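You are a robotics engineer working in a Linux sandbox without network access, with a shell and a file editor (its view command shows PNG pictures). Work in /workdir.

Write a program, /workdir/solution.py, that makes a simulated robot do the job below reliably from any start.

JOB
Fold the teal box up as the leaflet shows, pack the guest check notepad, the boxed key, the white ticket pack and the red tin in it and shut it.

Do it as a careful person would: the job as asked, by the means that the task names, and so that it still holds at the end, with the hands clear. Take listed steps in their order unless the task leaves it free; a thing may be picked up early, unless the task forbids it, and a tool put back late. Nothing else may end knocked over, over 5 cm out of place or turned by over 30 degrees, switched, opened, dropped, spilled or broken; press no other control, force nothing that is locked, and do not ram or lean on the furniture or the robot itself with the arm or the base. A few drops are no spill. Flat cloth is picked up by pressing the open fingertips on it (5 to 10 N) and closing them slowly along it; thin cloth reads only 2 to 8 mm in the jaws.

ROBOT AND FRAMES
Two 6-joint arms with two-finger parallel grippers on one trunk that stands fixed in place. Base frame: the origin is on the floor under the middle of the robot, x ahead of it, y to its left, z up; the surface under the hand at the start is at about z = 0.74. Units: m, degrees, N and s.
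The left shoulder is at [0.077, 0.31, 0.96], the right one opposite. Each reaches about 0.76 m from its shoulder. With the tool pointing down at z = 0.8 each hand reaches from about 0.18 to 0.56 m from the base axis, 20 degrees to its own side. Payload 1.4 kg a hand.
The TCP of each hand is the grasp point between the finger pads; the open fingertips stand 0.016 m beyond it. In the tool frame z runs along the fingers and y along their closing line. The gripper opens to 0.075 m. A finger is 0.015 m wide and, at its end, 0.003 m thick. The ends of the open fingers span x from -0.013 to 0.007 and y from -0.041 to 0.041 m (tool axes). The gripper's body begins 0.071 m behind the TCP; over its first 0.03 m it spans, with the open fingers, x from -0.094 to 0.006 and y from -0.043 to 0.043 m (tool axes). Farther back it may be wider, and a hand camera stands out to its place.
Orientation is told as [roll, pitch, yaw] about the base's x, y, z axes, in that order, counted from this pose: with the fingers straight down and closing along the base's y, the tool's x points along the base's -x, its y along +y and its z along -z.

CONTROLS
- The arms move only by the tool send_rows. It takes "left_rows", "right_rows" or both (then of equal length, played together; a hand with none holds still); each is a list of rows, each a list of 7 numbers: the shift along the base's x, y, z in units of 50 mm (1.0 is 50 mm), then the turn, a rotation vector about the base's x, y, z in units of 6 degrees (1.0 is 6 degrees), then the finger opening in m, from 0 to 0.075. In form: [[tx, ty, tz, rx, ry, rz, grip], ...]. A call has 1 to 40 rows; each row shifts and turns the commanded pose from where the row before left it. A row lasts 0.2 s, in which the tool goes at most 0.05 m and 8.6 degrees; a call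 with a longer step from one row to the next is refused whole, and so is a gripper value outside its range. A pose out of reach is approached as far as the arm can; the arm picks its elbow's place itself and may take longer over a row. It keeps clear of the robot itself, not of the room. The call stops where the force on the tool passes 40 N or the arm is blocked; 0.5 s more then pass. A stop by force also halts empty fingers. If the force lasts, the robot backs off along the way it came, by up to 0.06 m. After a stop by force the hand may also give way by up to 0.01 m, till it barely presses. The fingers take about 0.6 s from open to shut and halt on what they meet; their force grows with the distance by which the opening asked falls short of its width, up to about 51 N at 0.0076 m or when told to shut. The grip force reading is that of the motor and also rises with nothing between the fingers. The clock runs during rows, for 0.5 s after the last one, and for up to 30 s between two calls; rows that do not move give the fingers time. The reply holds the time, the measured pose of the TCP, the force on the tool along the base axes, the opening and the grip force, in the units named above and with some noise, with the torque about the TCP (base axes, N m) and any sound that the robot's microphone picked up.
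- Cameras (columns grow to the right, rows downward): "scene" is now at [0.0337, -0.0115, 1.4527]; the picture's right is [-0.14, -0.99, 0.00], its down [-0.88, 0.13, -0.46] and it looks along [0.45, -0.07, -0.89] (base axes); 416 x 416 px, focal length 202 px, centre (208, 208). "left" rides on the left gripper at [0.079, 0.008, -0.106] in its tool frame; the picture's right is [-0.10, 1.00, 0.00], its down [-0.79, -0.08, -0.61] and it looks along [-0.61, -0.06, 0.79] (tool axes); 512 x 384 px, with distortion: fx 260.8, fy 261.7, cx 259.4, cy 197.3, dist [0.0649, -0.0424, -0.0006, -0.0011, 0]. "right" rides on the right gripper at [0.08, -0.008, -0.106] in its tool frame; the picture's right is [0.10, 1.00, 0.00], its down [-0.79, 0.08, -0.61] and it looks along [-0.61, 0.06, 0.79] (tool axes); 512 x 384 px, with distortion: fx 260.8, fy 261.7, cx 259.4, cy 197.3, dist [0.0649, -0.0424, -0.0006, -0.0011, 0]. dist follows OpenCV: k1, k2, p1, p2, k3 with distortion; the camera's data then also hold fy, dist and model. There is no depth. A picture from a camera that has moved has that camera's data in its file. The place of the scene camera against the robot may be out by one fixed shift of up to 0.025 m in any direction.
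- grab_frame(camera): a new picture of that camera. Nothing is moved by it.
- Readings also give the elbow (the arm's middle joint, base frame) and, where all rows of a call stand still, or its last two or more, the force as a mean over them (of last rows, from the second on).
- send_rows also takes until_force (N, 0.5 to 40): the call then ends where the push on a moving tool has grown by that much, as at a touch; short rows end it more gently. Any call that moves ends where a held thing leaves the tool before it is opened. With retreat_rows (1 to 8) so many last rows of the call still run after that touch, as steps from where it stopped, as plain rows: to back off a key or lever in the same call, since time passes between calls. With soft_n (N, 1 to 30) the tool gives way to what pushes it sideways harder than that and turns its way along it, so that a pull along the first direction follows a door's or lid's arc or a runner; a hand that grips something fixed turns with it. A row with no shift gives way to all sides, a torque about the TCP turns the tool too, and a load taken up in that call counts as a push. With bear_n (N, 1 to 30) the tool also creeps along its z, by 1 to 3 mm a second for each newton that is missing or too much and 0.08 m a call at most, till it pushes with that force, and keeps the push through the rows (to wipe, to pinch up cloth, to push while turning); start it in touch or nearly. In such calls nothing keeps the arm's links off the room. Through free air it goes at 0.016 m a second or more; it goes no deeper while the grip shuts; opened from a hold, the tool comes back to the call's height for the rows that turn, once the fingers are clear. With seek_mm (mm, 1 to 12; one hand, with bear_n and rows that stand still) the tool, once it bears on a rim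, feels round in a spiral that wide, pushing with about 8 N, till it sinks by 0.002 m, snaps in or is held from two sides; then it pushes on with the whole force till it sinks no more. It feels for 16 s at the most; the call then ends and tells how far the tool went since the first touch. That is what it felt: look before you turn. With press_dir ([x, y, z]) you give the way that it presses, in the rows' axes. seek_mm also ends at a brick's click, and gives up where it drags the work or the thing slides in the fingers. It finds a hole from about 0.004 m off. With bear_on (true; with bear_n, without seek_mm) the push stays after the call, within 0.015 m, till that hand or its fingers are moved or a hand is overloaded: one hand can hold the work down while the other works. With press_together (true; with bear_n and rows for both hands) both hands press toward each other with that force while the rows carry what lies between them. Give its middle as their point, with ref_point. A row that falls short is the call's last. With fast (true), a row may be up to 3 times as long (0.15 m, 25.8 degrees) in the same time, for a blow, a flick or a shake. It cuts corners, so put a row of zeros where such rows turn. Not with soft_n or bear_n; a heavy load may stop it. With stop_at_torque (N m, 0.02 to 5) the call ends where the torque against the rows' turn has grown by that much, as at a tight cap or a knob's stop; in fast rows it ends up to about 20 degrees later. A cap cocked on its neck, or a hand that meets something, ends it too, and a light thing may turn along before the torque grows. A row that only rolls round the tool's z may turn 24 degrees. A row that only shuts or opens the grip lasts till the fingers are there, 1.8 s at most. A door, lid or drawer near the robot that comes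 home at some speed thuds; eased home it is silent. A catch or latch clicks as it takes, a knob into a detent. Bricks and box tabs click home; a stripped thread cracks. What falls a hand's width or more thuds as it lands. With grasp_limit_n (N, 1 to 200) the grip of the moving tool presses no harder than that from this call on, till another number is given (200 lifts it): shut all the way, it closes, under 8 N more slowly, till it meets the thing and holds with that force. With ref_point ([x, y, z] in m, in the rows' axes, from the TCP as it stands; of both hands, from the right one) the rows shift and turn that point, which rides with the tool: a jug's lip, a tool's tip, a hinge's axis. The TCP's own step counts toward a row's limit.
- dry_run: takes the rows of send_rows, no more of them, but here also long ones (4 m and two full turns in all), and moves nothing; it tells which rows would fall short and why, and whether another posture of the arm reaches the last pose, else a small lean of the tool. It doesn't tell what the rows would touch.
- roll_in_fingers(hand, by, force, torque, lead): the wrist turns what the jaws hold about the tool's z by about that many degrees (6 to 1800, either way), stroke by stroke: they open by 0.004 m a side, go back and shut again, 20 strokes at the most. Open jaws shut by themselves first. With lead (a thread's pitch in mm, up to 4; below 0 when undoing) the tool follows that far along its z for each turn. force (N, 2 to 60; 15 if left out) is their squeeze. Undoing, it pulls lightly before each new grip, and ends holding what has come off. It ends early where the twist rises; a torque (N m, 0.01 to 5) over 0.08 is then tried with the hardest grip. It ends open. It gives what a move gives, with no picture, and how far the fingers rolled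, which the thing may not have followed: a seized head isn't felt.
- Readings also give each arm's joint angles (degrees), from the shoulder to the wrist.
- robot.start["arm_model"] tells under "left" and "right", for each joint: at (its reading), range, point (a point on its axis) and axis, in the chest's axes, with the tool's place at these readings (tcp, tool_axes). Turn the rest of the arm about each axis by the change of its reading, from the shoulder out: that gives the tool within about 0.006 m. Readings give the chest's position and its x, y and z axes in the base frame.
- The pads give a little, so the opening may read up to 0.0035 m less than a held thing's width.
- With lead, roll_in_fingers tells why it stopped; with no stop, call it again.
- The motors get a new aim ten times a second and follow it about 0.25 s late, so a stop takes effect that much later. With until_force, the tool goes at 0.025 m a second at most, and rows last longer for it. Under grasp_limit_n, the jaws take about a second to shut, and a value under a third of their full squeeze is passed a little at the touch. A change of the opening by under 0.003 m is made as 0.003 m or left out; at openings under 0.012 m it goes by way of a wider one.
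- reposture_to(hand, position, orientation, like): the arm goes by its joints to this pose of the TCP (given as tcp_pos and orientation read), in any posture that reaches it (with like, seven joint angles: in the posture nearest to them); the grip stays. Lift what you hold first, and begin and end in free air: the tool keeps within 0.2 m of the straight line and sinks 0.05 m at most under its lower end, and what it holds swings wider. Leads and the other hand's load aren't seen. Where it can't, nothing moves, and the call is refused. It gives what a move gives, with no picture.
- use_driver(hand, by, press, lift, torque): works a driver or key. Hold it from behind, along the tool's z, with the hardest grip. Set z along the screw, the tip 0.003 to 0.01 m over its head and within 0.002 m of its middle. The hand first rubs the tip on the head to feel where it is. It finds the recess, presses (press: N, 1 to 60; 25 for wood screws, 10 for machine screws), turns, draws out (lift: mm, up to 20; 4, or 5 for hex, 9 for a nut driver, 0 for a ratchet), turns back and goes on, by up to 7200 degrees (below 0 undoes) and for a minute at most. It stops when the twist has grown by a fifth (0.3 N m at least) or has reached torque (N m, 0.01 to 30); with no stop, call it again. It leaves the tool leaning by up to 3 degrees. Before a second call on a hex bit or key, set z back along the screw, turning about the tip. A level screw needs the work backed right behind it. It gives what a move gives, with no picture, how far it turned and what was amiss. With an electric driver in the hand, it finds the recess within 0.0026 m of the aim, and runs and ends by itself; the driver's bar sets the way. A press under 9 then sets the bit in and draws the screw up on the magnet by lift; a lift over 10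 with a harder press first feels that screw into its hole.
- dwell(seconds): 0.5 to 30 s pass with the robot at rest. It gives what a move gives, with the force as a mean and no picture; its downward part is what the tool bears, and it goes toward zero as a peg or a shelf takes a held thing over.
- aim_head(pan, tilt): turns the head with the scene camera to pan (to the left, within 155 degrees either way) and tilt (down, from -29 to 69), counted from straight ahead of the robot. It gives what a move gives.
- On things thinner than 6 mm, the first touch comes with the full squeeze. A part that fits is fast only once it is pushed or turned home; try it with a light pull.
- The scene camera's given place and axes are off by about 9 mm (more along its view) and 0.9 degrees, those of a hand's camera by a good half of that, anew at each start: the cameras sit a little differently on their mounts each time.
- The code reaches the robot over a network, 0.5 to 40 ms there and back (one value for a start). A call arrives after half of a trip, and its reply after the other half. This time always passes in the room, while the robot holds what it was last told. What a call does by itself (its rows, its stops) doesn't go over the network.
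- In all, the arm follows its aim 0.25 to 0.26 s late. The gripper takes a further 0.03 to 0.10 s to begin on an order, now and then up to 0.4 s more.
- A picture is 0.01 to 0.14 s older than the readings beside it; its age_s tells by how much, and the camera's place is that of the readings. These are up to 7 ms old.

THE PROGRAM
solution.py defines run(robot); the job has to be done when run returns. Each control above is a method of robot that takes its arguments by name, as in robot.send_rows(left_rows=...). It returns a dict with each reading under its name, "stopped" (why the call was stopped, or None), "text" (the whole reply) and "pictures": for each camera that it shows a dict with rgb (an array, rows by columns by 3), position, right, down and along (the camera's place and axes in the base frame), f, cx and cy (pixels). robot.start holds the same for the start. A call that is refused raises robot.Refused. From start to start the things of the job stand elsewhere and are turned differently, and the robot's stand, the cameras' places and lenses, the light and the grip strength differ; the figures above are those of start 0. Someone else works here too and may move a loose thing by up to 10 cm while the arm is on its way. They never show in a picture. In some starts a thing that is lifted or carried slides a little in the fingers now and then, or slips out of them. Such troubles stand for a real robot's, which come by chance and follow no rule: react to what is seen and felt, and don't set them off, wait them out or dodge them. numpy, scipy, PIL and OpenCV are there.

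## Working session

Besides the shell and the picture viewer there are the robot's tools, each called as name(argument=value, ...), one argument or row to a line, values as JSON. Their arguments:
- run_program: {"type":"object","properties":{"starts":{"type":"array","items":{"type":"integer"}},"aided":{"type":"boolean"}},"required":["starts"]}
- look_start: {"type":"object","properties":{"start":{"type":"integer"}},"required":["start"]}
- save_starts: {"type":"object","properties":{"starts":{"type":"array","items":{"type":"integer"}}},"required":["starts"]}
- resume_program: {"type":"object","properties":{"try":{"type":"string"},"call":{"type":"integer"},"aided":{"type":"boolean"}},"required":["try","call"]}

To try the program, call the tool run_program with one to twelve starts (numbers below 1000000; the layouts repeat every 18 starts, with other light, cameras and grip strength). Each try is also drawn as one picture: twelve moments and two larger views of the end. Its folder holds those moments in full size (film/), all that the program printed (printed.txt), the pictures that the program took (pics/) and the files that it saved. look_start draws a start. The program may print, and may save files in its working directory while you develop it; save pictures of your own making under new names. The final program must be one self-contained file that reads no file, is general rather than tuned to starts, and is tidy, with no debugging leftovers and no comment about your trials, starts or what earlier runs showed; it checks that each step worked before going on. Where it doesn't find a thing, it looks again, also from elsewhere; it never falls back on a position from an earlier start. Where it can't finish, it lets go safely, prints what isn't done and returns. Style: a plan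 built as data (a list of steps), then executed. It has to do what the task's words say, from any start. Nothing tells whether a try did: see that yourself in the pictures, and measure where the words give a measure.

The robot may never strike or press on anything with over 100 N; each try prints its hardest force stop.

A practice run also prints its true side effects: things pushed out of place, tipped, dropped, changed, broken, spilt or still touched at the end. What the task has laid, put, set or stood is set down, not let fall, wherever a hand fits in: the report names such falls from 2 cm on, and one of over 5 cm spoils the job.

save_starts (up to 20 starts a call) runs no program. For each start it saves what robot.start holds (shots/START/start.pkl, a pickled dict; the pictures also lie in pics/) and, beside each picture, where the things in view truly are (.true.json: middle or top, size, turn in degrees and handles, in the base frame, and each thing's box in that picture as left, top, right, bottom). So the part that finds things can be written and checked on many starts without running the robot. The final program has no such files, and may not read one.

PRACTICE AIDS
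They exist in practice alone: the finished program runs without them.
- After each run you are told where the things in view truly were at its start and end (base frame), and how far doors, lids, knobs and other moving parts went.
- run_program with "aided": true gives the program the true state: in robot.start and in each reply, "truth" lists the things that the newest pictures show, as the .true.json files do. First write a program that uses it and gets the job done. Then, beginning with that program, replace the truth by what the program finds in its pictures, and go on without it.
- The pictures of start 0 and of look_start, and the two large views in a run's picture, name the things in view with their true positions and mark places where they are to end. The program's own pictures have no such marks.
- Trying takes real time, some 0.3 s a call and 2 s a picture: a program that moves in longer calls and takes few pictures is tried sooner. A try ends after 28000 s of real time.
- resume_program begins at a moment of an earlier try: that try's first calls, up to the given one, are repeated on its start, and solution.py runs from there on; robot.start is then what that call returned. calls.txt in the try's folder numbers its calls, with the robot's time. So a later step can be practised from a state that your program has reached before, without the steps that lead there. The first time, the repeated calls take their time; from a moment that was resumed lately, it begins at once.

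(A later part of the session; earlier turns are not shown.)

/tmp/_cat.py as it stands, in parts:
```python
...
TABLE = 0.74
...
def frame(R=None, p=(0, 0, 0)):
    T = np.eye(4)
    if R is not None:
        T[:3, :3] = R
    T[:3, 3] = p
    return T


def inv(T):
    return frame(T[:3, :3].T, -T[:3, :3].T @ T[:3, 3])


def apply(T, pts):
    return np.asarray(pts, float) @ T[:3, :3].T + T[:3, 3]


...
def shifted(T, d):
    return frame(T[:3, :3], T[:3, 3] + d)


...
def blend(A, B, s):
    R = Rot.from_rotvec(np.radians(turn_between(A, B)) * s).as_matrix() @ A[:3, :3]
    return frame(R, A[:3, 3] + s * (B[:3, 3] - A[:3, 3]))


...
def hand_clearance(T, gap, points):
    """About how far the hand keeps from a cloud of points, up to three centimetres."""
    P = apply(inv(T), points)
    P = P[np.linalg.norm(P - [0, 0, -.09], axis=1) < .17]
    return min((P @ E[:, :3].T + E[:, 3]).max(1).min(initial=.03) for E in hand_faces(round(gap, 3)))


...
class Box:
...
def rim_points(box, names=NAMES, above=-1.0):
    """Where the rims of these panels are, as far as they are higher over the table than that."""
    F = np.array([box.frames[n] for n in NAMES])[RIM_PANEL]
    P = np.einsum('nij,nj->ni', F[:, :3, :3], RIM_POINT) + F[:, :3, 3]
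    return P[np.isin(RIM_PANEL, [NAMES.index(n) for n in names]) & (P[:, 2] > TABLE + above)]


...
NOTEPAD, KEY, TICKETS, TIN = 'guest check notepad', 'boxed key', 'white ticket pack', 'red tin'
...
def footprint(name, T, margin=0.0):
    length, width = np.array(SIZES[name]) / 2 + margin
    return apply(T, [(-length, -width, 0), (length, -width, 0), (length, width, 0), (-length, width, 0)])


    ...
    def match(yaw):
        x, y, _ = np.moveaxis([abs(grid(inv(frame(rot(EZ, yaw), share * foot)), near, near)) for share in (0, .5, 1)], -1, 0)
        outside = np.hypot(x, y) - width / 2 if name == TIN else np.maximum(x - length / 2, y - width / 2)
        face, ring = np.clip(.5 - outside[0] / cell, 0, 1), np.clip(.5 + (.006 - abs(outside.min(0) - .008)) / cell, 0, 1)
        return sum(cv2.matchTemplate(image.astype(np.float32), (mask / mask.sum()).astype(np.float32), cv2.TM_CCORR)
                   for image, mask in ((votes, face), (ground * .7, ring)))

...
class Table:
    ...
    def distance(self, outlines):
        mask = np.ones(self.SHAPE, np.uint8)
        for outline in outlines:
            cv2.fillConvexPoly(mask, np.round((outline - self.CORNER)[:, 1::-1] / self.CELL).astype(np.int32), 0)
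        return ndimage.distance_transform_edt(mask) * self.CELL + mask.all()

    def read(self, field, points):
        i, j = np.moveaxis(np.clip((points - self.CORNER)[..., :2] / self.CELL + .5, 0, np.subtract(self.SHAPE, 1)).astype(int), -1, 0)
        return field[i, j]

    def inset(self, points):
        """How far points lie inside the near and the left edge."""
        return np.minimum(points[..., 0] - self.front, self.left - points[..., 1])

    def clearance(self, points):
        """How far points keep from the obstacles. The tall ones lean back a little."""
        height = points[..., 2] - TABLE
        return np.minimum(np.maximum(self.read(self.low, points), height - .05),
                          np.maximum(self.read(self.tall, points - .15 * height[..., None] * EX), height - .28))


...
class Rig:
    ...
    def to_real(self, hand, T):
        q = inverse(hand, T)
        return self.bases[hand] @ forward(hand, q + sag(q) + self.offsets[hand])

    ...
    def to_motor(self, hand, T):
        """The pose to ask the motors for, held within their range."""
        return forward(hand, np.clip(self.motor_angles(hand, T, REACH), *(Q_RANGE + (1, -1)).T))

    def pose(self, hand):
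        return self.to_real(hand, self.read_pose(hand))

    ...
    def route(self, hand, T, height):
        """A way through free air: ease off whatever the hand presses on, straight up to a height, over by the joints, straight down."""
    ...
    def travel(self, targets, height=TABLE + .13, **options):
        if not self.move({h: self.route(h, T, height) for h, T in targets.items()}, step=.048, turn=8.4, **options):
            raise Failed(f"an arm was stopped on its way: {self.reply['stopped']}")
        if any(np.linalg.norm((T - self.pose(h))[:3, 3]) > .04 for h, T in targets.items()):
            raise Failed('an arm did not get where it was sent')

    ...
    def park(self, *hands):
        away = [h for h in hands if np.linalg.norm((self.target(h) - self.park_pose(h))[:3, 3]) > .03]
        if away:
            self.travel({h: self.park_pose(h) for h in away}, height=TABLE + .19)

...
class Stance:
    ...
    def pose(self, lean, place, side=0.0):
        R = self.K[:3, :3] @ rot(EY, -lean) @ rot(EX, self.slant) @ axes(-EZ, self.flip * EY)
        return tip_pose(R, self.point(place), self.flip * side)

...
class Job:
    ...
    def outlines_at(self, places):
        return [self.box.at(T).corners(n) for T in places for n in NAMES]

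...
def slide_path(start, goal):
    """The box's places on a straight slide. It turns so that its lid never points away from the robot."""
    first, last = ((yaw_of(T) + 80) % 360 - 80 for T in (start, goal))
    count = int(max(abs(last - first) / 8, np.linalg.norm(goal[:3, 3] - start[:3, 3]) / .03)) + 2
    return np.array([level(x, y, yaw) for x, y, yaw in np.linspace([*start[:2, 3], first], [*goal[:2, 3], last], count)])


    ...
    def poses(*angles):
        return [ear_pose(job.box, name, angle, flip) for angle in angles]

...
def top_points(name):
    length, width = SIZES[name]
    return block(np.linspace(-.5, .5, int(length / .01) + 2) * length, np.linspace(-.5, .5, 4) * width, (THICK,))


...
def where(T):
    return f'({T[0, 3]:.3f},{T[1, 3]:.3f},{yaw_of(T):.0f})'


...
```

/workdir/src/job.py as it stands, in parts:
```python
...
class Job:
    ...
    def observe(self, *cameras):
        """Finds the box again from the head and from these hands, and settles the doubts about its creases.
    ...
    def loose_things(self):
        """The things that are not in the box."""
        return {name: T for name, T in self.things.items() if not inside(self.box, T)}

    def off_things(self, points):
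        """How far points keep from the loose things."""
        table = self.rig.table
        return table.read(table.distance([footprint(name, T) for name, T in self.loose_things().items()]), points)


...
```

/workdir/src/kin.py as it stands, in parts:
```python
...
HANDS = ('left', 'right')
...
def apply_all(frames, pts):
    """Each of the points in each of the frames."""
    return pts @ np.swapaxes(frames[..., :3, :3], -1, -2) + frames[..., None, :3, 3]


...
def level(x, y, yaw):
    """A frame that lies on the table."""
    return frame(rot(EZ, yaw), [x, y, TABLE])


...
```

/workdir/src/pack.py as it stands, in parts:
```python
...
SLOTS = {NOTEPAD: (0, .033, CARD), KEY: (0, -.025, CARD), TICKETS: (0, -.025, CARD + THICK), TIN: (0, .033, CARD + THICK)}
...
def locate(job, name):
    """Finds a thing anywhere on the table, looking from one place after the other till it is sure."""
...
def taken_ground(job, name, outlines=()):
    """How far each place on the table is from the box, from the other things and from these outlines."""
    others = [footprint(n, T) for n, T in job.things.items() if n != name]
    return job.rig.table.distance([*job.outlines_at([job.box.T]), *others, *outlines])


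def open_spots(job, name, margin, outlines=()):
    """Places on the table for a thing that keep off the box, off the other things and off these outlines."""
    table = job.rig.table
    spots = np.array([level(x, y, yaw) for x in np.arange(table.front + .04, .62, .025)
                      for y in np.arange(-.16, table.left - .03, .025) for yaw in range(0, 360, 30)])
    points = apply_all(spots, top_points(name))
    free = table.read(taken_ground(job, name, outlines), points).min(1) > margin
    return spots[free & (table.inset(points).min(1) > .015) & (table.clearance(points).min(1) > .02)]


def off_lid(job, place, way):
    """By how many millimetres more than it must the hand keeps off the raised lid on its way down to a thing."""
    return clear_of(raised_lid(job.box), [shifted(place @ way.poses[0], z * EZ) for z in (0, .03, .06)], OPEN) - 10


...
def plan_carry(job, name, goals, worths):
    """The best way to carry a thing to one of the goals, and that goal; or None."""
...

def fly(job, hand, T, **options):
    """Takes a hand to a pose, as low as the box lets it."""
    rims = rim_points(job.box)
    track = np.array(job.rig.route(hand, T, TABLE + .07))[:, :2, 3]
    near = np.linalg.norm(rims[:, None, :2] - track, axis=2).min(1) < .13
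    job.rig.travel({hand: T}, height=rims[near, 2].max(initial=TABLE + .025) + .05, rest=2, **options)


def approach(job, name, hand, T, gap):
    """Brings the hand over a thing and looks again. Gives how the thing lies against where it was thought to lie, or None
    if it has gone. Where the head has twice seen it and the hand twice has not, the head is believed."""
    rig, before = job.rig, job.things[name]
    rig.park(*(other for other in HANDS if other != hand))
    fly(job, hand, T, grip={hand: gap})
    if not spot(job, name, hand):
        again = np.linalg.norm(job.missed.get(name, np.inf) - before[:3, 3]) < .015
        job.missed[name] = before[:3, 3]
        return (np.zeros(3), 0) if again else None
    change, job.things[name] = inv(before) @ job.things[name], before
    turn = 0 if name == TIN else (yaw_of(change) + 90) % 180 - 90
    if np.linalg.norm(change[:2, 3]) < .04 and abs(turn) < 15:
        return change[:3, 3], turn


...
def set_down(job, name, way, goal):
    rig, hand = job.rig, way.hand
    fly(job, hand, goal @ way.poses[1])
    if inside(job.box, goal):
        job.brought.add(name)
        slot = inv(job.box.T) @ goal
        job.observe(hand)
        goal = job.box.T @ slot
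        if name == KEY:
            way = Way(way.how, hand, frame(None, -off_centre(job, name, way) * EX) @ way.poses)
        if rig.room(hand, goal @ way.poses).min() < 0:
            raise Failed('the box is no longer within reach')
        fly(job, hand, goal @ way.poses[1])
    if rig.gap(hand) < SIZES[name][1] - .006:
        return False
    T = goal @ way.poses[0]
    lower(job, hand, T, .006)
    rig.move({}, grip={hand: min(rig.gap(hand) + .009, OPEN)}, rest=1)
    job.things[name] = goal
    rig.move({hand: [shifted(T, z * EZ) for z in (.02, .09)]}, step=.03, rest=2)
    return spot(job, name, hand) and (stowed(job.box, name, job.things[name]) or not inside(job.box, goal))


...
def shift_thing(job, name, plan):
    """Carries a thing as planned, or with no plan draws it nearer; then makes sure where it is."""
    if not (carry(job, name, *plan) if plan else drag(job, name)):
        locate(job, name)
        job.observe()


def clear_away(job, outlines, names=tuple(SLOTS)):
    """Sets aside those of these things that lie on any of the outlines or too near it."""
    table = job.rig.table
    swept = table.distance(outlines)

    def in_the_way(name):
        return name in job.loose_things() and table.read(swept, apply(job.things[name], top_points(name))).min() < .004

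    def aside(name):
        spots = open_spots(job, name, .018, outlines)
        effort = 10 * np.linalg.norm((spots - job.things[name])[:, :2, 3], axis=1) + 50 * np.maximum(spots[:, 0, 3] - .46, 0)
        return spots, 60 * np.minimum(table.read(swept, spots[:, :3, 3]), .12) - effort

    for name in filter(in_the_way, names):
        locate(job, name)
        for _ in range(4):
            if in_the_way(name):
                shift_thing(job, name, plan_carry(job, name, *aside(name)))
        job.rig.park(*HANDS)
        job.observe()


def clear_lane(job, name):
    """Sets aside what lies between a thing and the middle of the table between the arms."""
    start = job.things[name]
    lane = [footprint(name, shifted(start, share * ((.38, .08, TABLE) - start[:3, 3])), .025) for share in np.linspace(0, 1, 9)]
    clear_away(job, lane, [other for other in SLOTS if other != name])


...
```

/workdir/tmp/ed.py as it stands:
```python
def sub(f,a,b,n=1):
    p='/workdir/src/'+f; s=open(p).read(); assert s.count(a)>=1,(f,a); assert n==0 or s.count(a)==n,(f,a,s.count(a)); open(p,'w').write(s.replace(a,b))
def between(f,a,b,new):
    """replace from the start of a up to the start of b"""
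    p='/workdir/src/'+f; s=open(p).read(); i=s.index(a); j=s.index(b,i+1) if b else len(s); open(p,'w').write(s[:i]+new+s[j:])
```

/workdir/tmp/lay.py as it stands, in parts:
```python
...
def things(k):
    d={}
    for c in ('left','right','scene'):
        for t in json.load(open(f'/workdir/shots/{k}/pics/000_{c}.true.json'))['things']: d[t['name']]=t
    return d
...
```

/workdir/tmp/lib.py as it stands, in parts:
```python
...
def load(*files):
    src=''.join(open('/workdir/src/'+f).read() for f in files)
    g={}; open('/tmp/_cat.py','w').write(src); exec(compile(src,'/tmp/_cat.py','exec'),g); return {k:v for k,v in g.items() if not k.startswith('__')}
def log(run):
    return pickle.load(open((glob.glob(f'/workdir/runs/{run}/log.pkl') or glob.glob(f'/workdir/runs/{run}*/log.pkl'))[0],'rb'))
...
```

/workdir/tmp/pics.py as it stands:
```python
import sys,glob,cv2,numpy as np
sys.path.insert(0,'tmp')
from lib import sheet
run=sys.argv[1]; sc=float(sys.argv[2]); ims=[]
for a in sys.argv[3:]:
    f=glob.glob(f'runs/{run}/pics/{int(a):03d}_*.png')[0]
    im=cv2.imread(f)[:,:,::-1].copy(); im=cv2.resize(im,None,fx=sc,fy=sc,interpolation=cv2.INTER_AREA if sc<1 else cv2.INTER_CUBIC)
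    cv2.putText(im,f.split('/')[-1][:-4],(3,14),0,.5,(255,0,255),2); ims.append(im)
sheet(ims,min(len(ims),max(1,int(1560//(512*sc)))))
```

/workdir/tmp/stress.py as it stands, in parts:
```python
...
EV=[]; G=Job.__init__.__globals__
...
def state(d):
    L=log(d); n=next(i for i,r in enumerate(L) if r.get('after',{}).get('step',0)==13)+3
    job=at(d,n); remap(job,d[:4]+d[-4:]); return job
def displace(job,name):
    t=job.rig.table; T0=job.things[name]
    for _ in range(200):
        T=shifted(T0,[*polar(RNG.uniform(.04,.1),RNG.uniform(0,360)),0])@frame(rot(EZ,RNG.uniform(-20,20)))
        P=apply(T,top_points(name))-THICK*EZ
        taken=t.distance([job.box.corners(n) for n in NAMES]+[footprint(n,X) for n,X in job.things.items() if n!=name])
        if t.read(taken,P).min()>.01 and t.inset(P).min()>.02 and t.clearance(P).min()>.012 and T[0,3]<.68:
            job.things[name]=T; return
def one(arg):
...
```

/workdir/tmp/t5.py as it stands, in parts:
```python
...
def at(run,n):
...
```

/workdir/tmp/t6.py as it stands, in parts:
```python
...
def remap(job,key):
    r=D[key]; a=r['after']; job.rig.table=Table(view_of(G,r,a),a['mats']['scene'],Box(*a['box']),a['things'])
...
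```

```bash
cd /workdir && ls runs/099_start1100/pics | grep -v json | awk -F_ '$1>=660 && $1<=705' | tr '\n' ' '; python3 - <<'E'
import sys; sys.path.insert(0,'tmp')
from lib import *
import numpy as np
np.set_printoptions(precision=3,suppress=True,linewidth=200)
L=log('099_start1100')
for n in range(676,700):
    r=L[n-1]
    print(n,[k for k in r if k in('control','call')] and r.get('control',r.get('call')), r.get('right_tcp_pos'),r.get('right_orientation'),r.get('right_contact_force'),r.get('right_finger_gap'),r.get('stopped'),r.get('heard'))
print(L[684].keys())
E
```

```text
663_scene.png 664_right.png 666_scene.png 667_scene.png 669_scene.png 670_right.png 677_scene.png 678_right.png 681_left.png 691_left.png 694_right.png 700_scene.png 701_right.png 676 send_rows [0.2409, -0.4467, 0.9977] [-1.6, 2.9, -26.7] [1.2, -1.2, 1.0] 0.0627 None 
677 grab_frame [0.2409, -0.4467, 0.9977] [-1.6, 2.9, -26.7] [1.2, -1.2, 1.0] 0.0627 None 
678 grab_frame [0.2409, -0.4467, 0.9977] [-1.6, 2.9, -26.7] [1.2, -1.2, 1.0] 0.0627 None 
679 send_rows [0.4076, 0.1064, 0.815] [-1.8, 7.6, -59.1] [-0.5, -0.4, 0.1] 0.0627 None 
680 grab_frame [0.4076, 0.1064, 0.815] [-1.8, 7.6, -59.1] [-0.5, -0.4, 0.1] 0.0627 None 
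681 send_rows [0.4092, 0.1069, 0.7994] [-2.8, 7.5, -59.4] [-1.5, -1.3, 1.2] 0.0627 None 
682 send_rows [0.4118, 0.1092, 0.769] [-2.1, 7.5, -59.2] [-3.4, -4.2, 0.7] 0.0627 None 
683 send_rows [0.4124, 0.1101, 0.7576] [-1.8, 7.6, -59.1] [-0.6, -0.9, 1.5] 0.0627 None 
684 send_rows [0.4127, 0.1107, 0.7577] [-1.5, 8.1, -59.0] [-0.4, 1.1, 2.0] 0.0378 None 
685 send_rows [0.4595, -0.431, 0.821] [0.2, 12.9, 15.2] [-4.4, 1.8, -1.4] 0.0378 None 
686 grab_frame [0.4595, -0.431, 0.821] [0.2, 12.9, 15.2] [-4.4, 1.8, -1.4] 0.0378 None 
687 grab_frame [0.4595, -0.431, 0.821] [0.2, 12.9, 15.2] [-4.4, 1.8, -1.4] 0.0378 None 
688 send_rows [0.4086, 0.1036, 0.8058] [-3.3, 7.0, -59.5] [2.5, 1.9, -1.1] 0.0378 None 
689 send_rows [0.4152, 0.1099, 0.7758] [-0.7, 7.5, -59.2] [-1.1, -0.9, -0.3] 0.0378 None 
690 send_rows [0.4131, 0.109, 0.7575] [-1.5, 7.7, -59.3] [-0.5, -0.7, 2.4] 0.0378 None 
691 send_rows [0.4152, 0.1111, 0.7577] [-0.8, 7.7, -59.3] [-1.4, -2.2, 2.8] 0.0467 None 
692 send_rows [0.404, 0.1015, 0.839] [-2.7, 7.5, -59.4] [-4.2, -4.5, 0.5] 0.0467 None 
693 grab_frame [0.404, 0.1015, 0.839] [-2.7, 7.5, -59.4] [-4.2, -4.5, 0.5] 0.0467 None 
694 send_rows [0.4027, 0.1003, 0.8437] [-2.1, 7.6, -59.3] [1.4, 0.9, -0.3] 0.0666 None 
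695 send_rows [0.4084, 0.1, 0.9044] [2.8, 8.5, -58.8] [3.0, 2.4, 0.0] 0.0666 None 
696 send_rows [0.2409, -0.4458, 0.9975] [-1.3, 3.1, -27.0] [2.4, -1.3, 1.8] 0.0666 None 
697 grab_frame [0.2409, -0.4458, 0.9975] [-1.3, 3.1, -27.0] [2.4, -1.3, 1.8] 0.0666 None 
698 grab_frame [0.2409, -0.4458, 0.9975] [-1.3, 3.1, -27.0] [2.4, -1.3, 1.8] 0.0666 None 
699 send_rows [0.3031, -0.5381, 0.8643] [-0.4, 0.8, -78.0] [0.2, -0.5, 0.6] 0.0557 None 
dict_keys(['stopped', 'text', 'clock', 'left_tcp_pos', 'left_orientation', 'left_contact_force', 'left_wrist_torque', 'left_finger_gap', 'left_grip_force', 'left_joint angles', 'left_elbow', 'right_tcp_pos', 'right_orientation', 'right_contact_force', 'right_wrist_torque', 'right_finger_gap', 'right_grip_force', 'right_joint angles', 'right_elbow', 'chest position', 'chest axes', 'head pan, tilt', 'heard', "left joints allow a turn about the tool's z of", "right joints allow a turn about the tool's z of", 'taken', 'left_mean force', 'right_mean force', 'stopped in row 3 (right hand)', 'stopped in row 2 (right hand)', 'control', 'args', 'bases', 'offsets', 'mounts', 'stack', 'after'])
```

```bash
cd /workdir && python3 tmp/pics.py 099_start1100 1.0 669 670 677 678 700 701; python3 - <<'E'
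import sys; sys.path.insert(0,'tmp')
from lib import *
L=log('099_start1100')
for n in range(660,702):
    r=L[n-1]
    if r['control']=='grab_frame': print(n,r['args'],r.get('taken'))
E
```

```text
662 {'camera': 'right'} 
668 {'camera': 'scene'} 
669 {'camera': 'right'} 
675 {'camera': 'right'} 
677 {'camera': 'scene'} 
678 {'camera': 'scene'} 
680 {'camera': 'right'} 
686 {'camera': 'scene'} 
687 {'camera': 'right'} 
693 {'camera': 'right'} 
697 {'camera': 'scene'} 
698 {'camera': 'scene'} 
700 {'camera': 'scene'} 
701 {'camera': 'right'} 
```

View /workdir/tmp/a.png

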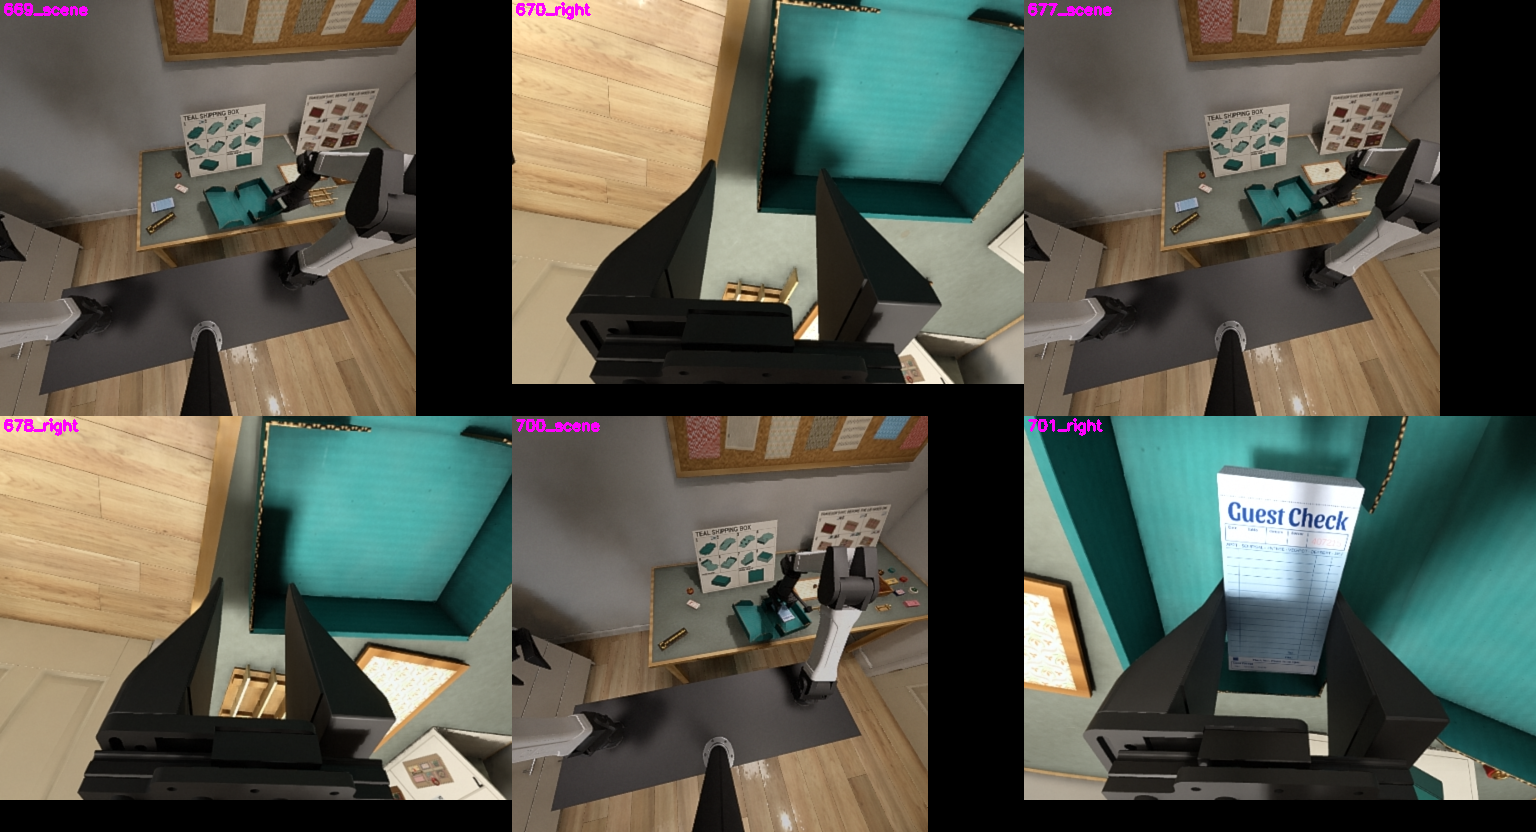

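```bash
cd /workdir && ls runs/099_start1100/pics | grep -v json | awk -F_ '$1>=705 && $1<=745' | tr '\n' ' '; python3 tmp/pics.py 099_start1100 1.0 $(ls runs/099_start1100/pics | grep -v json | awk -F_ '$1>=709 && $1<=731 {print $1}' | tr '\n' ' ')
```

```text
707_right.png 709_scene.png 710_scene.png 712_right.png 718_scene.png 719_right.png 725_right.png 729_scene.png 730_scene.png 732_scene.png 733_right.png 740_scene.png 741_right.png 743_scene.png 745_right.png 
```

View /workdir/tmp/a.png

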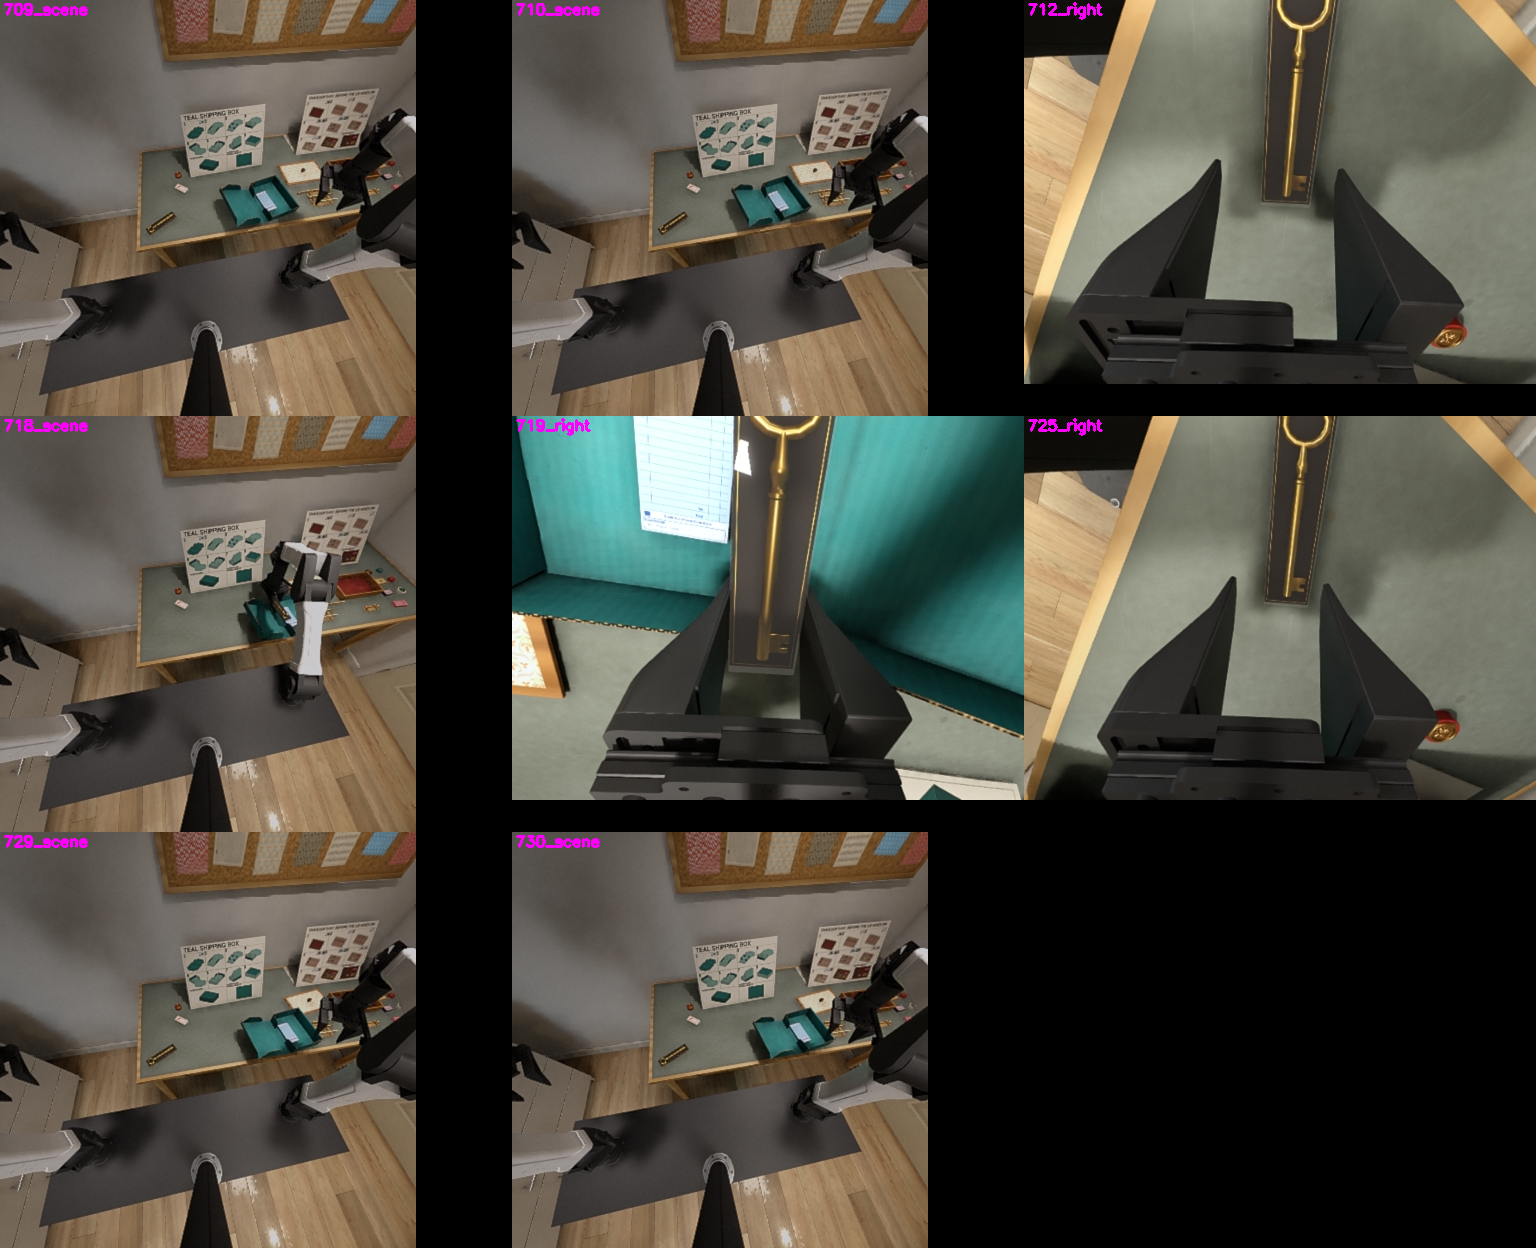

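```bash
cd /workdir && cat > tmp/t10.py <<'E'
from t5 import *
job=at('099_start1100',684); rig=job.rig
L=log('099_start1100')
rows=np.array(L[684]['args']['right_rows']); print(len(rows), {k:v for k,v in L[684]['args'].items() if 'rows' not in k})
print(job.box.angles, job.measured)
rims=rim_points(job.box); print('rim top',rims[:,2].max()-TABLE, rims[rims[:,2].argmax()])
T=rig.aim['right'].copy()
held=inv(rig.pose('right'))@job.things[KEY]
for r in rows:
    T=frame(Rot.from_rotvec(r[3:6]*6,degrees=True).as_matrix()@T[:3,:3],T[:3,3]+r[:3]*.05)
    R=rig.to_real('right',T); K=R@held
    pts=apply(K,np.vstack([top_points(KEY),top_points(KEY)*(1,1,0)]))
    d=np.linalg.norm(pts[:,None]-rims,axis=2)
    print(R[:3,3]-(0,0,TABLE),'key low',round(pts[:,2].min()-TABLE,3),'key-rim',round(d.min(),3),'hand',round(hand_clearance(R,.038,rims),3))
E
python3 tmp/t10.py; ls runs/099_start1100/film; grep -n "def rim_points" -A14 src/box.py
```

```text
34 {}
{'front': 90, 'top': 88, 'inner': 92, 'back': 27.25, 'lid': 0.0, 'flap': 61.010000000000005, 'side-': 89, 'wing-': 92, 'front ear-': 90, 'back ear-': 90.855, 'side+': 89, 'wing+': 92, 'front ear+': 90, 'back ear+': 90.855} {}
rim top 0.13909449818603936 [ 0.453 -0.154  0.879]
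[0.413 0.113 0.06 ] key low 0.037 key-rim 0.225 hand 0.03
[0.407 0.108 0.099] key low 0.076 key-rim 0.218 hand 0.03
[0.405 0.105 0.14 ] key low 0.117 key-rim 0.215 hand 0.03
[0.408 0.108 0.179] key low 0.154 key-rim 0.219 hand 0.03
[0.409 0.107 0.185] key low 0.16 key-rim 0.218 hand 0.03
[0.412 0.104 0.185] key low 0.16 key-rim 0.214 hand 0.03
[0.417 0.098 0.185] key low 0.16 key-rim 0.208 hand 0.03
[0.423 0.09  0.185] key low 0.161 key-rim 0.199 hand 0.03
[0.431 0.079 0.185] key low 0.159 key-rim 0.187 hand 0.03
[0.44  0.065 0.184] key low 0.157 key-rim 0.173 hand 0.03
[0.451 0.048 0.184] key low 0.154 key-rim 0.158 hand 0.03
[0.462 0.027 0.184] key low 0.151 key-rim 0.141 hand 0.03
[0.475 0.004 0.183] key low 0.148 key-rim 0.123 hand 0.03
[ 0.487 -0.024  0.183] key low 0.144 key-rim 0.108 hand 0.03
[ 0.5   -0.055  0.183] key low 0.14 key-rim 0.094 hand 0.03
[ 0.511 -0.09   0.182] key low 0.136 key-rim 0.072 hand 0.03
[ 0.522 -0.13   0.182] key low 0.132 key-rim 0.04 hand 0.03
[ 0.531 -0.174  0.181] key low 0.129 key-rim 0.005 hand 0.03
[ 0.534 -0.198  0.181] key low 0.127 key-rim 0.005 hand 0.03
[ 0.537 -0.222  0.181] key low 0.126 key-rim 0.014 hand 0.03
[ 0.539 -0.248  0.181] key low 0.125 key-rim 0.017 hand 0.03
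[ 0.54  -0.275  0.181] key low 0.125 key-rim 0.031 hand 0.03
[ 0.54  -0.303  0.181] key low 0.125 key-rim 0.048 hand 0.03
[ 0.539 -0.331  0.181] key low 0.125 key-rim 0.072 hand 0.03
[ 0.536 -0.36   0.181] key low 0.125 key-rim 0.074 hand 0.03
[ 0.534 -0.39   0.181] key low 0.125 key-rim 0.088 hand 0.03
[ 0.528 -0.42   0.176] key low 0.122 key-rim 0.076 hand 0.03
[ 0.521 -0.45   0.171] key low 0.119 key-rim 0.067 hand 0.03
[ 0.511 -0.448  0.142] key low 0.098 key-rim 0.045 hand 0.03
[ 0.49  -0.443  0.128] key low 0.093 key-rim 0.041 hand 0.03
[ 0.469 -0.437  0.114] key low 0.088 key-rim 0.04 hand 0.03
[ 0.46  -0.435  0.081] key low 0.058 key-rim 0.027 hand 0.022
[ 0.46  -0.435  0.081] key low 0.058 key-rim 0.027 hand 0.022
[ 0.46  -0.435  0.081] key low 0.058 key-rim 0.027 hand 0.022
00_0s.png
01_320s.png
02_661s.png
03_934s.png
04_1081s.png
05_1153s.png
06_1207s.png
07_1280s.png
08_1311s.png
09_1376s.png
10_1399s.png
11_1482s.png
```

```bash
cd /workdir && python3 - <<'E'
import sys; sys.path.insert(0,'tmp')
from ed import *
between('pack.py','def fly(job','def approach(','''def fly(job, hand, T, load=np.zeros((1, 3)), **options):
    """Takes a hand to a pose, as low as the box lets it. The load, as points in the tool frame, dips where the wrist tilts on the way."""
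    rims = rim_points(job.box)
    track = np.array(job.rig.route(hand, T, TABLE + .07))[:, :2, 3]
    near = np.linalg.norm(rims[:, None, :2] - track, axis=2).min(1) < .13
    top = rims[near, 2].max(initial=TABLE + .025)
    dip = -(np.array(job.rig.route(hand, T, top + .09))[:, 2, :3] @ load.T).min()
    job.rig.travel({hand: T}, height=top + max(dip + .025, .05), rest=2, **options)


''')
sub('pack.py','''    rig, hand = job.rig, way.hand
    fly(job, hand, goal @ way.poses[1])
''','''    rig, hand, load = job.rig, way.hand, footprint(name, inv(way.poses[0]))
    fly(job, hand, goal @ way.poses[1], load)
''')
sub('pack.py','''reach')
        fly(job, hand, goal @ way.poses[1])
''','''reach')
        fly(job, hand, goal @ way.poses[1], load)
''')
E
cat > tmp/t11.py <<'E'
from t5 import *
import glob,os
def low(job,name,held,poses):
    rims=rim_points(job.box); best=1
    for R in poses:
        pts=apply(R@held,top_points(name)*(1,1,0))
        hor=np.linalg.norm(pts[:,None,:2]-rims[:,:2],axis=2)<.02
        hor&=rims[:,2]>TABLE+.06
        if hor.any(): best=min(best,(pts[:,None,2]-rims[:,2])[hor].min())
    return best
for d in sorted(glob.glob('runs/09[2789]_*')):
    run=os.path.basename(d)
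    try: L=log(run)
    except Exception as e: continue
    txt=open(d+'/dev.txt').read().splitlines()
    for i,r in enumerate(L):
        if r['control']=='send_rows' and 'fly' in r['stack'] and 'set_down' in r['stack'] and 'fly' not in L[i-1]['stack'] and L[i-1]['control']=='send_rows':
            job=at(run,i); rig=job.rig
            hand='right' if 'right_rows' in r['args'] else 'left'
            name=min(job.things,key=lambda n:np.linalg.norm((job.things[n]-rig.pose(hand))[:3,3]))
            held=inv(rig.pose(hand))@job.things[name]
            T=rig.aim[hand].copy(); poses=[]
            j=i
            while L[j]['control']=='send_rows' and 'fly' in L[j]['stack']:
                for row in np.array(L[j]['args'][hand+'_rows']):
                    T=frame(Rot.from_rotvec(row[3:6]*6,degrees=True).as_matrix()@T[:3,:3],T[:3,3]+row[:3]*.05); poses.append(rig.to_real(hand,T))
                j+=1
            old=low(job,name,held,poses)
            if old<.022:
                got={}
                rig.travel=lambda t,height,**o: got.update(h=height)
                fly(job,hand,poses[-1],footprint(name,held))
                new=[rig.to_real(hand,rig.to_motor(hand,P)) for P in rig.route(hand,poses[-1],got['h'])]
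                new=[blend(a,b,s) for a,b in zip(new,new[1:]) for s in (0,.5)]
                print(run,i+1,hand,name,'old',round(old*1000),'top',round(max(P[2,3] for P in poses)-TABLE,3),'new',round(1000*low(job,name,held,new)),round(got['h']-TABLE,3),flush=True)
E
timeout 560 python3 tmp/t11.py
```

```text
092_start1031 657 right boxed key old 19 top 0.191 new 28 0.2
092_start1035 722 right red tin old 19 top 0.189 new 25 0.195
097_start1040 658 right red tin old 20 top 0.193 new 28 0.197
097_start1058 628 right red tin old 20 top 0.193 new 28 0.198
098_start1078 475 right guest check notepad old 22 top 0.199 new 22 0.173
099_start1089 689 right red tin old 19 top 0.19 new 25 0.195
099_start1100 685 right boxed key old -11 top 0.185 new 14 0.22
099_start1100 779 right red tin old 20 top 0.175 new 29 0.181
```

```bash
cd /workdir && python3 - <<'E'
import sys; sys.path.insert(0,'tmp')
from ed import *
sub('pack.py','max(dip + .025, .05)','max(dip + .03, .05)')
between('pack.py','def open_spots(','def off_lid(','''def open_spots(job, name, margin, outlines=(), fineness=1):
    """Places on the table for a thing that keep off the box, off the other things and off these outlines."""
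    table, step = job.rig.table, .025 / fineness
    spots = np.array([level(x, y, yaw) for x in np.arange(table.front + .04, .645 - step, step)
                      for y in np.arange(-.16, table.left - .03, step) for yaw in range(0, 360, 30 // fineness)])
    points = apply_all(spots, top_points(name))
    free = table.read(taken_ground(job, name, outlines), points).min(1) > margin
    return spots[free & (table.inset(points).min(1) > .015) & (table.clearance(points).min(1) > .02)]


''')
between('pack.py','def clear_away(','def clear_lane(','''def plan_aside(job, name, outlines):
    """How to carry a thing off these outlines: to a roomy place if there is one, else to a tight one; or None."""
    table = job.rig.table
    for margin, fineness in ((.018, 1), (.018, 2), (.008, 2)):
        spots = open_spots(job, name, margin, outlines, fineness)
        effort = 10 * np.linalg.norm((spots - job.things[name])[:, :2, 3], axis=1) + 50 * np.maximum(spots[:, 0, 3] - .46, 0)
        plan = plan_carry(job, name, spots, 60 * np.minimum(table.read(table.distance(outlines), spots[:, :3, 3]), .12) - effort)
        if plan:
            return plan


def make_way(job, name, outlines):
    """Sets aside another thing that takes up the only place for this one."""
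    for other in job.loose_things().keys() - {name}:
        plan = plan_aside(job.without(other), name, outlines)
        wanted = plan and [*outlines, footprint(name, plan[1], .014)]
        if plan and plan_aside(job, other, wanted):
            return clear_away(job, wanted, [other])


def clear_away(job, outlines, names=tuple(SLOTS)):
    """Sets aside those of these things that lie on any of the outlines or too near it."""
    table = job.rig.table
    swept = table.distance(outlines)

    def in_the_way(name):
        return name in job.loose_things() and table.read(swept, apply(job.things[name], top_points(name))).min() < .004

    for name in filter(in_the_way, names):
        locate(job, name)
        for _ in range(4):
            if in_the_way(name):
                plan = plan_aside(job, name, outlines)
                if plan is None:
                    make_way(job, name, outlines)
                shift_thing(job, name, plan or plan_aside(job, name, outlines))
        job.rig.park(*HANDS)
        job.observe()


''')
sub('job.py','''    def off_things(self''','''    def without(self, name):
        """The job as it would stand if a thing were not there."""
        job = copy.copy(self)
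        job.things = {other: T for other, T in self.things.items() if other != name}
        return job

    def off_things(self''')
E
head -22 src/kin.py; cat tmp/stress3.py | head -80
```

```text
import contextlib
import functools
import itertools
import re

import numpy as np
import cv2
from scipy import ndimage
from scipy.optimize import least_squares
from scipy.spatial import ConvexHull
from scipy.spatial.transform import Rotation as Rot

HANDS = ('left', 'right')
SIDE = {'left': 1.0, 'right': -1.0}
DOWN = np.diag([-1.0, 1.0, -1.0])
EX, EY, EZ = np.eye(3)
TABLE = 0.74


def unit(v):
    v = np.asarray(v, float)
    return v / np.linalg.norm(v)
"""all four things anywhere"""
import sys; sys.path.insert(0,'tmp')
from stress import *
import stress
def one3(arg):
    d,seed=arg; RNG=stress.RNG=np.random.default_rng([seed,int(d[-4:]),3]); EV.clear(); t0=time.time()
    job=state(d); t=job.rig.table; job.things={}; x0=t.front+.05
    for name in SLOTS:
        for _ in range(3000):
            T=level(RNG.uniform(x0 if seed%2 else .45,.67),RNG.uniform(-.05,.28),RNG.uniform(0,180))
            P=apply(T,top_points(name))-THICK*EZ
            if t.read(taken_ground(job,name),P).min()>.015 and t.inset(P).min()>.02 and .015<t.clearance(P).min(): break
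        job.things[name]=T
    res='ok'; w=' '.join(where(T) for T in job.things.values())
    try:
        for name in SLOTS:
            for k in range(2):
                try: G['pack'](job,name); break
                except Failed as e:
                    EV.append('!!')
                    if k==1: raise
    except Failed as e: res='FAIL '+str(e)+' '+where(job.things[name])
    return f"{d[:3]}_{d[-4:]} s{seed} {time.time()-t0:3.0f}s {w} {res} | {' '.join(EV)}"
if __name__=='__main__':
    runs={}
    for d in sorted(glob.glob('runs/092*')+glob.glob('runs/097*')+glob.glob('runs/098*')): runs[int(d[-4:])%18]=d[5:]
    args=[(d,s) for s in range(int(sys.argv[1]),int(sys.argv[2])) for d in runs.values()]
    with mp.Pool(2) as p:
        for r in p.imap(one3,args): print(r,flush=True)
```

```bash
cd /workdir && sed -i 's/^import contextlib$/import contextlib\nimport copy/' src/kin.py && sed -n 1,60p tmp/stress.py
```

```text
"""planning-only rehearsal of the packing with displaced things"""
import sys,time; sys.path.insert(0,'tmp')
from t6 import *
import multiprocessing as mp
EV=[]; G=Job.__init__.__globals__
G['note']=lambda *a:None
G['locate']=lambda job,name:None
Job.observe=lambda s,*a:None
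Rig.park=lambda s,*a:None
def carry_(job,name,way,goal):
    EV.append(f"{name.split()[-1][:3]}:{way.hand[0]}{way.how}{'B' if inside(job.box,goal) else ''}")
    e=.001 if inside(job.box,goal) else .004
    job.things[name]=goal@level(*RNG.normal(0,e,2),RNG.normal(0,1.5))@frame(None,-TABLE*EZ)
    if inside(job.box,goal): job.brought.add(name)
    return True
def drag_(job,name):
    w=G['plan_drag'](job,name)
    if w is None: raise Failed('no hand gets at the '+name)
    EV.append(f"{name.split()[-1][:3]}:drag{w.hand[0]}{np.linalg.norm(w.how):.2f}")
    job.things[name]=shifted(job.things[name],w.how*RNG.uniform(.7,1.05))@frame(rot(EZ,RNG.normal(0,8)))
    return False
def slide_(job,goal,sides=None):
    G['clear_away'](job,job.outlines_at(slide_path(job.box.T,goal))); EV.append('slide'); job.shift_box(goal)
G.update(carry=carry_,drag=drag_,slide=slide_)
def state(d):
    L=log(d); n=next(i for i,r in enumerate(L) if r.get('after',{}).get('step',0)==13)+3
    job=at(d,n); remap(job,d[:4]+d[-4:]); return job
def displace(job,name):
    t=job.rig.table; T0=job.things[name]
    for _ in range(200):
        T=shifted(T0,[*polar(RNG.uniform(.04,.1),RNG.uniform(0,360)),0])@frame(rot(EZ,RNG.uniform(-20,20)))
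        P=apply(T,top_points(name))-THICK*EZ
        taken=t.distance([job.box.corners(n) for n in NAMES]+[footprint(n,X) for n,X in job.things.items() if n!=name])
        if t.read(taken,P).min()>.01 and t.inset(P).min()>.02 and t.clearance(P).min()>.012 and T[0,3]<.68:
            job.things[name]=T; return
def one(arg):
    global RNG
    d,seed=arg; RNG=np.random.default_rng([seed,int(d[-4:])]); EV.clear(); t=time.time()
    job=state(d); names=list(SLOTS); moved=names[RNG.integers(4)] if seed else None; res='ok'; w=''
    try:
        for name in names:
            if name==moved: displace(job,name); w=where(job.things[name])
            for k in range(3):
                try: G['pack'](job,name); break
                except Failed as e:
                    EV.append('!!')
                    if k==2: raise
    except Failed as e: res='FAIL '+str(e)+' '+where(job.things[name])
    return f"{d[:3]}_{d[-4:]} s{seed} {time.time()-t:3.0f}s {str(moved).split()[-1]} {w} {res} | {' '.join(EV)}"
if __name__=='__main__':
    runs={}
    for d in sorted(glob.glob('runs/092*')+glob.glob('runs/097*')+glob.glob('runs/098*')): runs[int(d[-4:])%18]=d[5:]
    args=[(d,s) for s in range(int(sys.argv[1]),int(sys.argv[2])) for d in runs.values()]
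    with mp.Pool(2) as p:
        for r in p.imap(one,args): print(r,flush=True)
```

```bash
cd /workdir && cat > tmp/stress4.py <<'E'
"""replay the box's slides with the things set aside virtually, then pack"""
import sys; sys.path.insert(0,'tmp')
from stress import *
import stress
def one4(arg):
    d,seed=arg; RNG=stress.RNG=np.random.default_rng([seed,int(d[-4:]),4]); EV.clear(); t0=time.time()
    txt=open(f'runs/{d}/dev.txt').read().splitlines(); seq=[]; step=0
    for l in txt:
        m=re.match(r'#(\d+) STEP (\d+)',l)
        if m:
            step=int(m[2])
            if 2<=step<=12: seq.append((int(m[1]),None))
        m=re.match(r'#(\d+)  slide .*-> \((.*)\)',l)
        if m and step<13: seq.append((int(m[1]),level(*map(float,m[2].split(',')))))
    job=at(d,seq[0][0]+1); table=job.rig.table
    try: remap(job,d[:4]+d[-4:]); table=job.rig.table
    except Exception: pass
    if seed: table.front+=RNG.uniform(-.005,.005); table.left+=RNG.uniform(-.008,.004)
    things={n:shifted(T,[*RNG.normal(0,.003,2),0]) for n,T in job.things.items()}
    when=RNG.integers(len(seq)//2) if seed>1 else -1; moved=list(SLOTS)[RNG.integers(4)]; res='ok'; w=''
    try:
        for k,(n,goal) in enumerate(seq):
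            job=at(d,n+(k==0)); job.rig.table=table; job.things=things
            if k==when: displace(job,moved); w=moved.split()[-1]+where(job.things[moved])
            G['clear_away'](job,job.outlines_at([job.box.T] if goal is None else slide_path(job.box.T,goal)))
            things=job.things
        EV.append('||')
        if not d.endswith('1087'):
            job=state(d) if not d.startswith('099') else at(d,next(i for i,r in enumerate(log(d)) if r.get('after',{}).get('step',0)==13)+3)
            job.things=things; job.rig.table=table
            for name in SLOTS:
                for k in range(2):
                    try: G['pack'](job,name); break
                    except Failed as e:
                        EV.append('!!')
                        if k==1: raise
    except Failed as e: res='FAIL '+str(e)+' '+' '.join(where(T) for T in job.things.values())
    return f"{d[:3]}_{d[-4:]} L{int(d[-4:])%18} s{seed} {time.time()-t0:3.0f}s {w} {res} | {' '.join(EV)}"
if __name__=='__main__':
    want=[int(a) for a in sys.argv[3:]]
    runs=[d[5:] for d in sorted(glob.glob('runs/092*')+glob.glob('runs/097*')+glob.glob('runs/098*')+glob.glob('runs/099*')) if int(d[-4:])%18 in want]
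    args=[(d,s) for s in range(int(sys.argv[1]),int(sys.argv[2])) for d in runs]
    with mp.Pool(2) as p:
        for r in p.imap(one4,args): print(r,flush=True)
E
OMP_NUM_THREADS=1 timeout 570 python3 tmp/stress4.py 0 8 7 2>&1 | cut -c1-230
```

```text
092_1033 L7 s0  12s  ok | key:l30 || not:r30B key:l30 key:r0B pac:dragl0.15 pac:l30 pac:r0B tin:l30 tin:r0B
099_1087 L7 s0   1s  ok | key:l0 ||
092_1033 L7 s1  12s  ok | key:l0 key:l30 || not:r30B key:l30 key:r0B pac:dragl0.15 pac:l30 pac:r0B tin:l30 tin:r0B
099_1087 L7 s1   0s  ok | key:l0 ||
092_1033 L7 s2  12s key(0.558,0.021,148) ok | key:l0 key:l30 || not:r30B key:l30 key:r0B pac:dragl0.15 pac:l30 pac:r0B tin:l30 tin:r0B
099_1087 L7 s2   1s key(0.340,0.015,88) ok | key:l30 ||
092_1033 L7 s3  10s tin(0.644,0.140,-2) ok | key:l30 || not:r30B key:l30 key:r0B slide tin:l30 pac:dragl0.15 pac:l30 pac:r0B tin:r0B
099_1087 L7 s3   0s tin(0.635,0.103,-24) ok | key:l0 ||
092_1033 L7 s4  10s tin(0.650,0.116,-25) ok | key:l30 || not:r30B key:l30 key:r0B slide tin:l30 pac:dragl0.15 pac:l30 pac:r0B tin:r0B
099_1087 L7 s4   1s pack(0.659,0.076,8) ok | key:l0 ||
092_1033 L7 s5  11s pack(0.668,0.140,-4) ok | key:l30 || not:r30B key:l30 key:r0B slide tin:l30 pac:dragl0.15 pac:l20 pac:r0B tin:r0B
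099_1087 L7 s5   0s key(0.336,0.007,88) ok | key:l30 ||
092_1033 L7 s6  10s tin(0.641,0.130,-20) ok | key:l30 || not:r30B key:l30 key:r0B slide tin:l30 pac:dragl0.15 pac:l30 pac:r0B tin:r0B
099_1087 L7 s6   1s key(0.336,0.012,88) ok | key:l0 ||
092_1033 L7 s7  11s tin(0.644,0.122,6) ok | key:l0 key:l30 || not:r30B key:l30 key:r0B slide tin:l30 pac:dragl0.15 pac:l30 pac:r0B tin:r0B
099_1087 L7 s7   0s key(0.341,0.091,89) ok | ||
```

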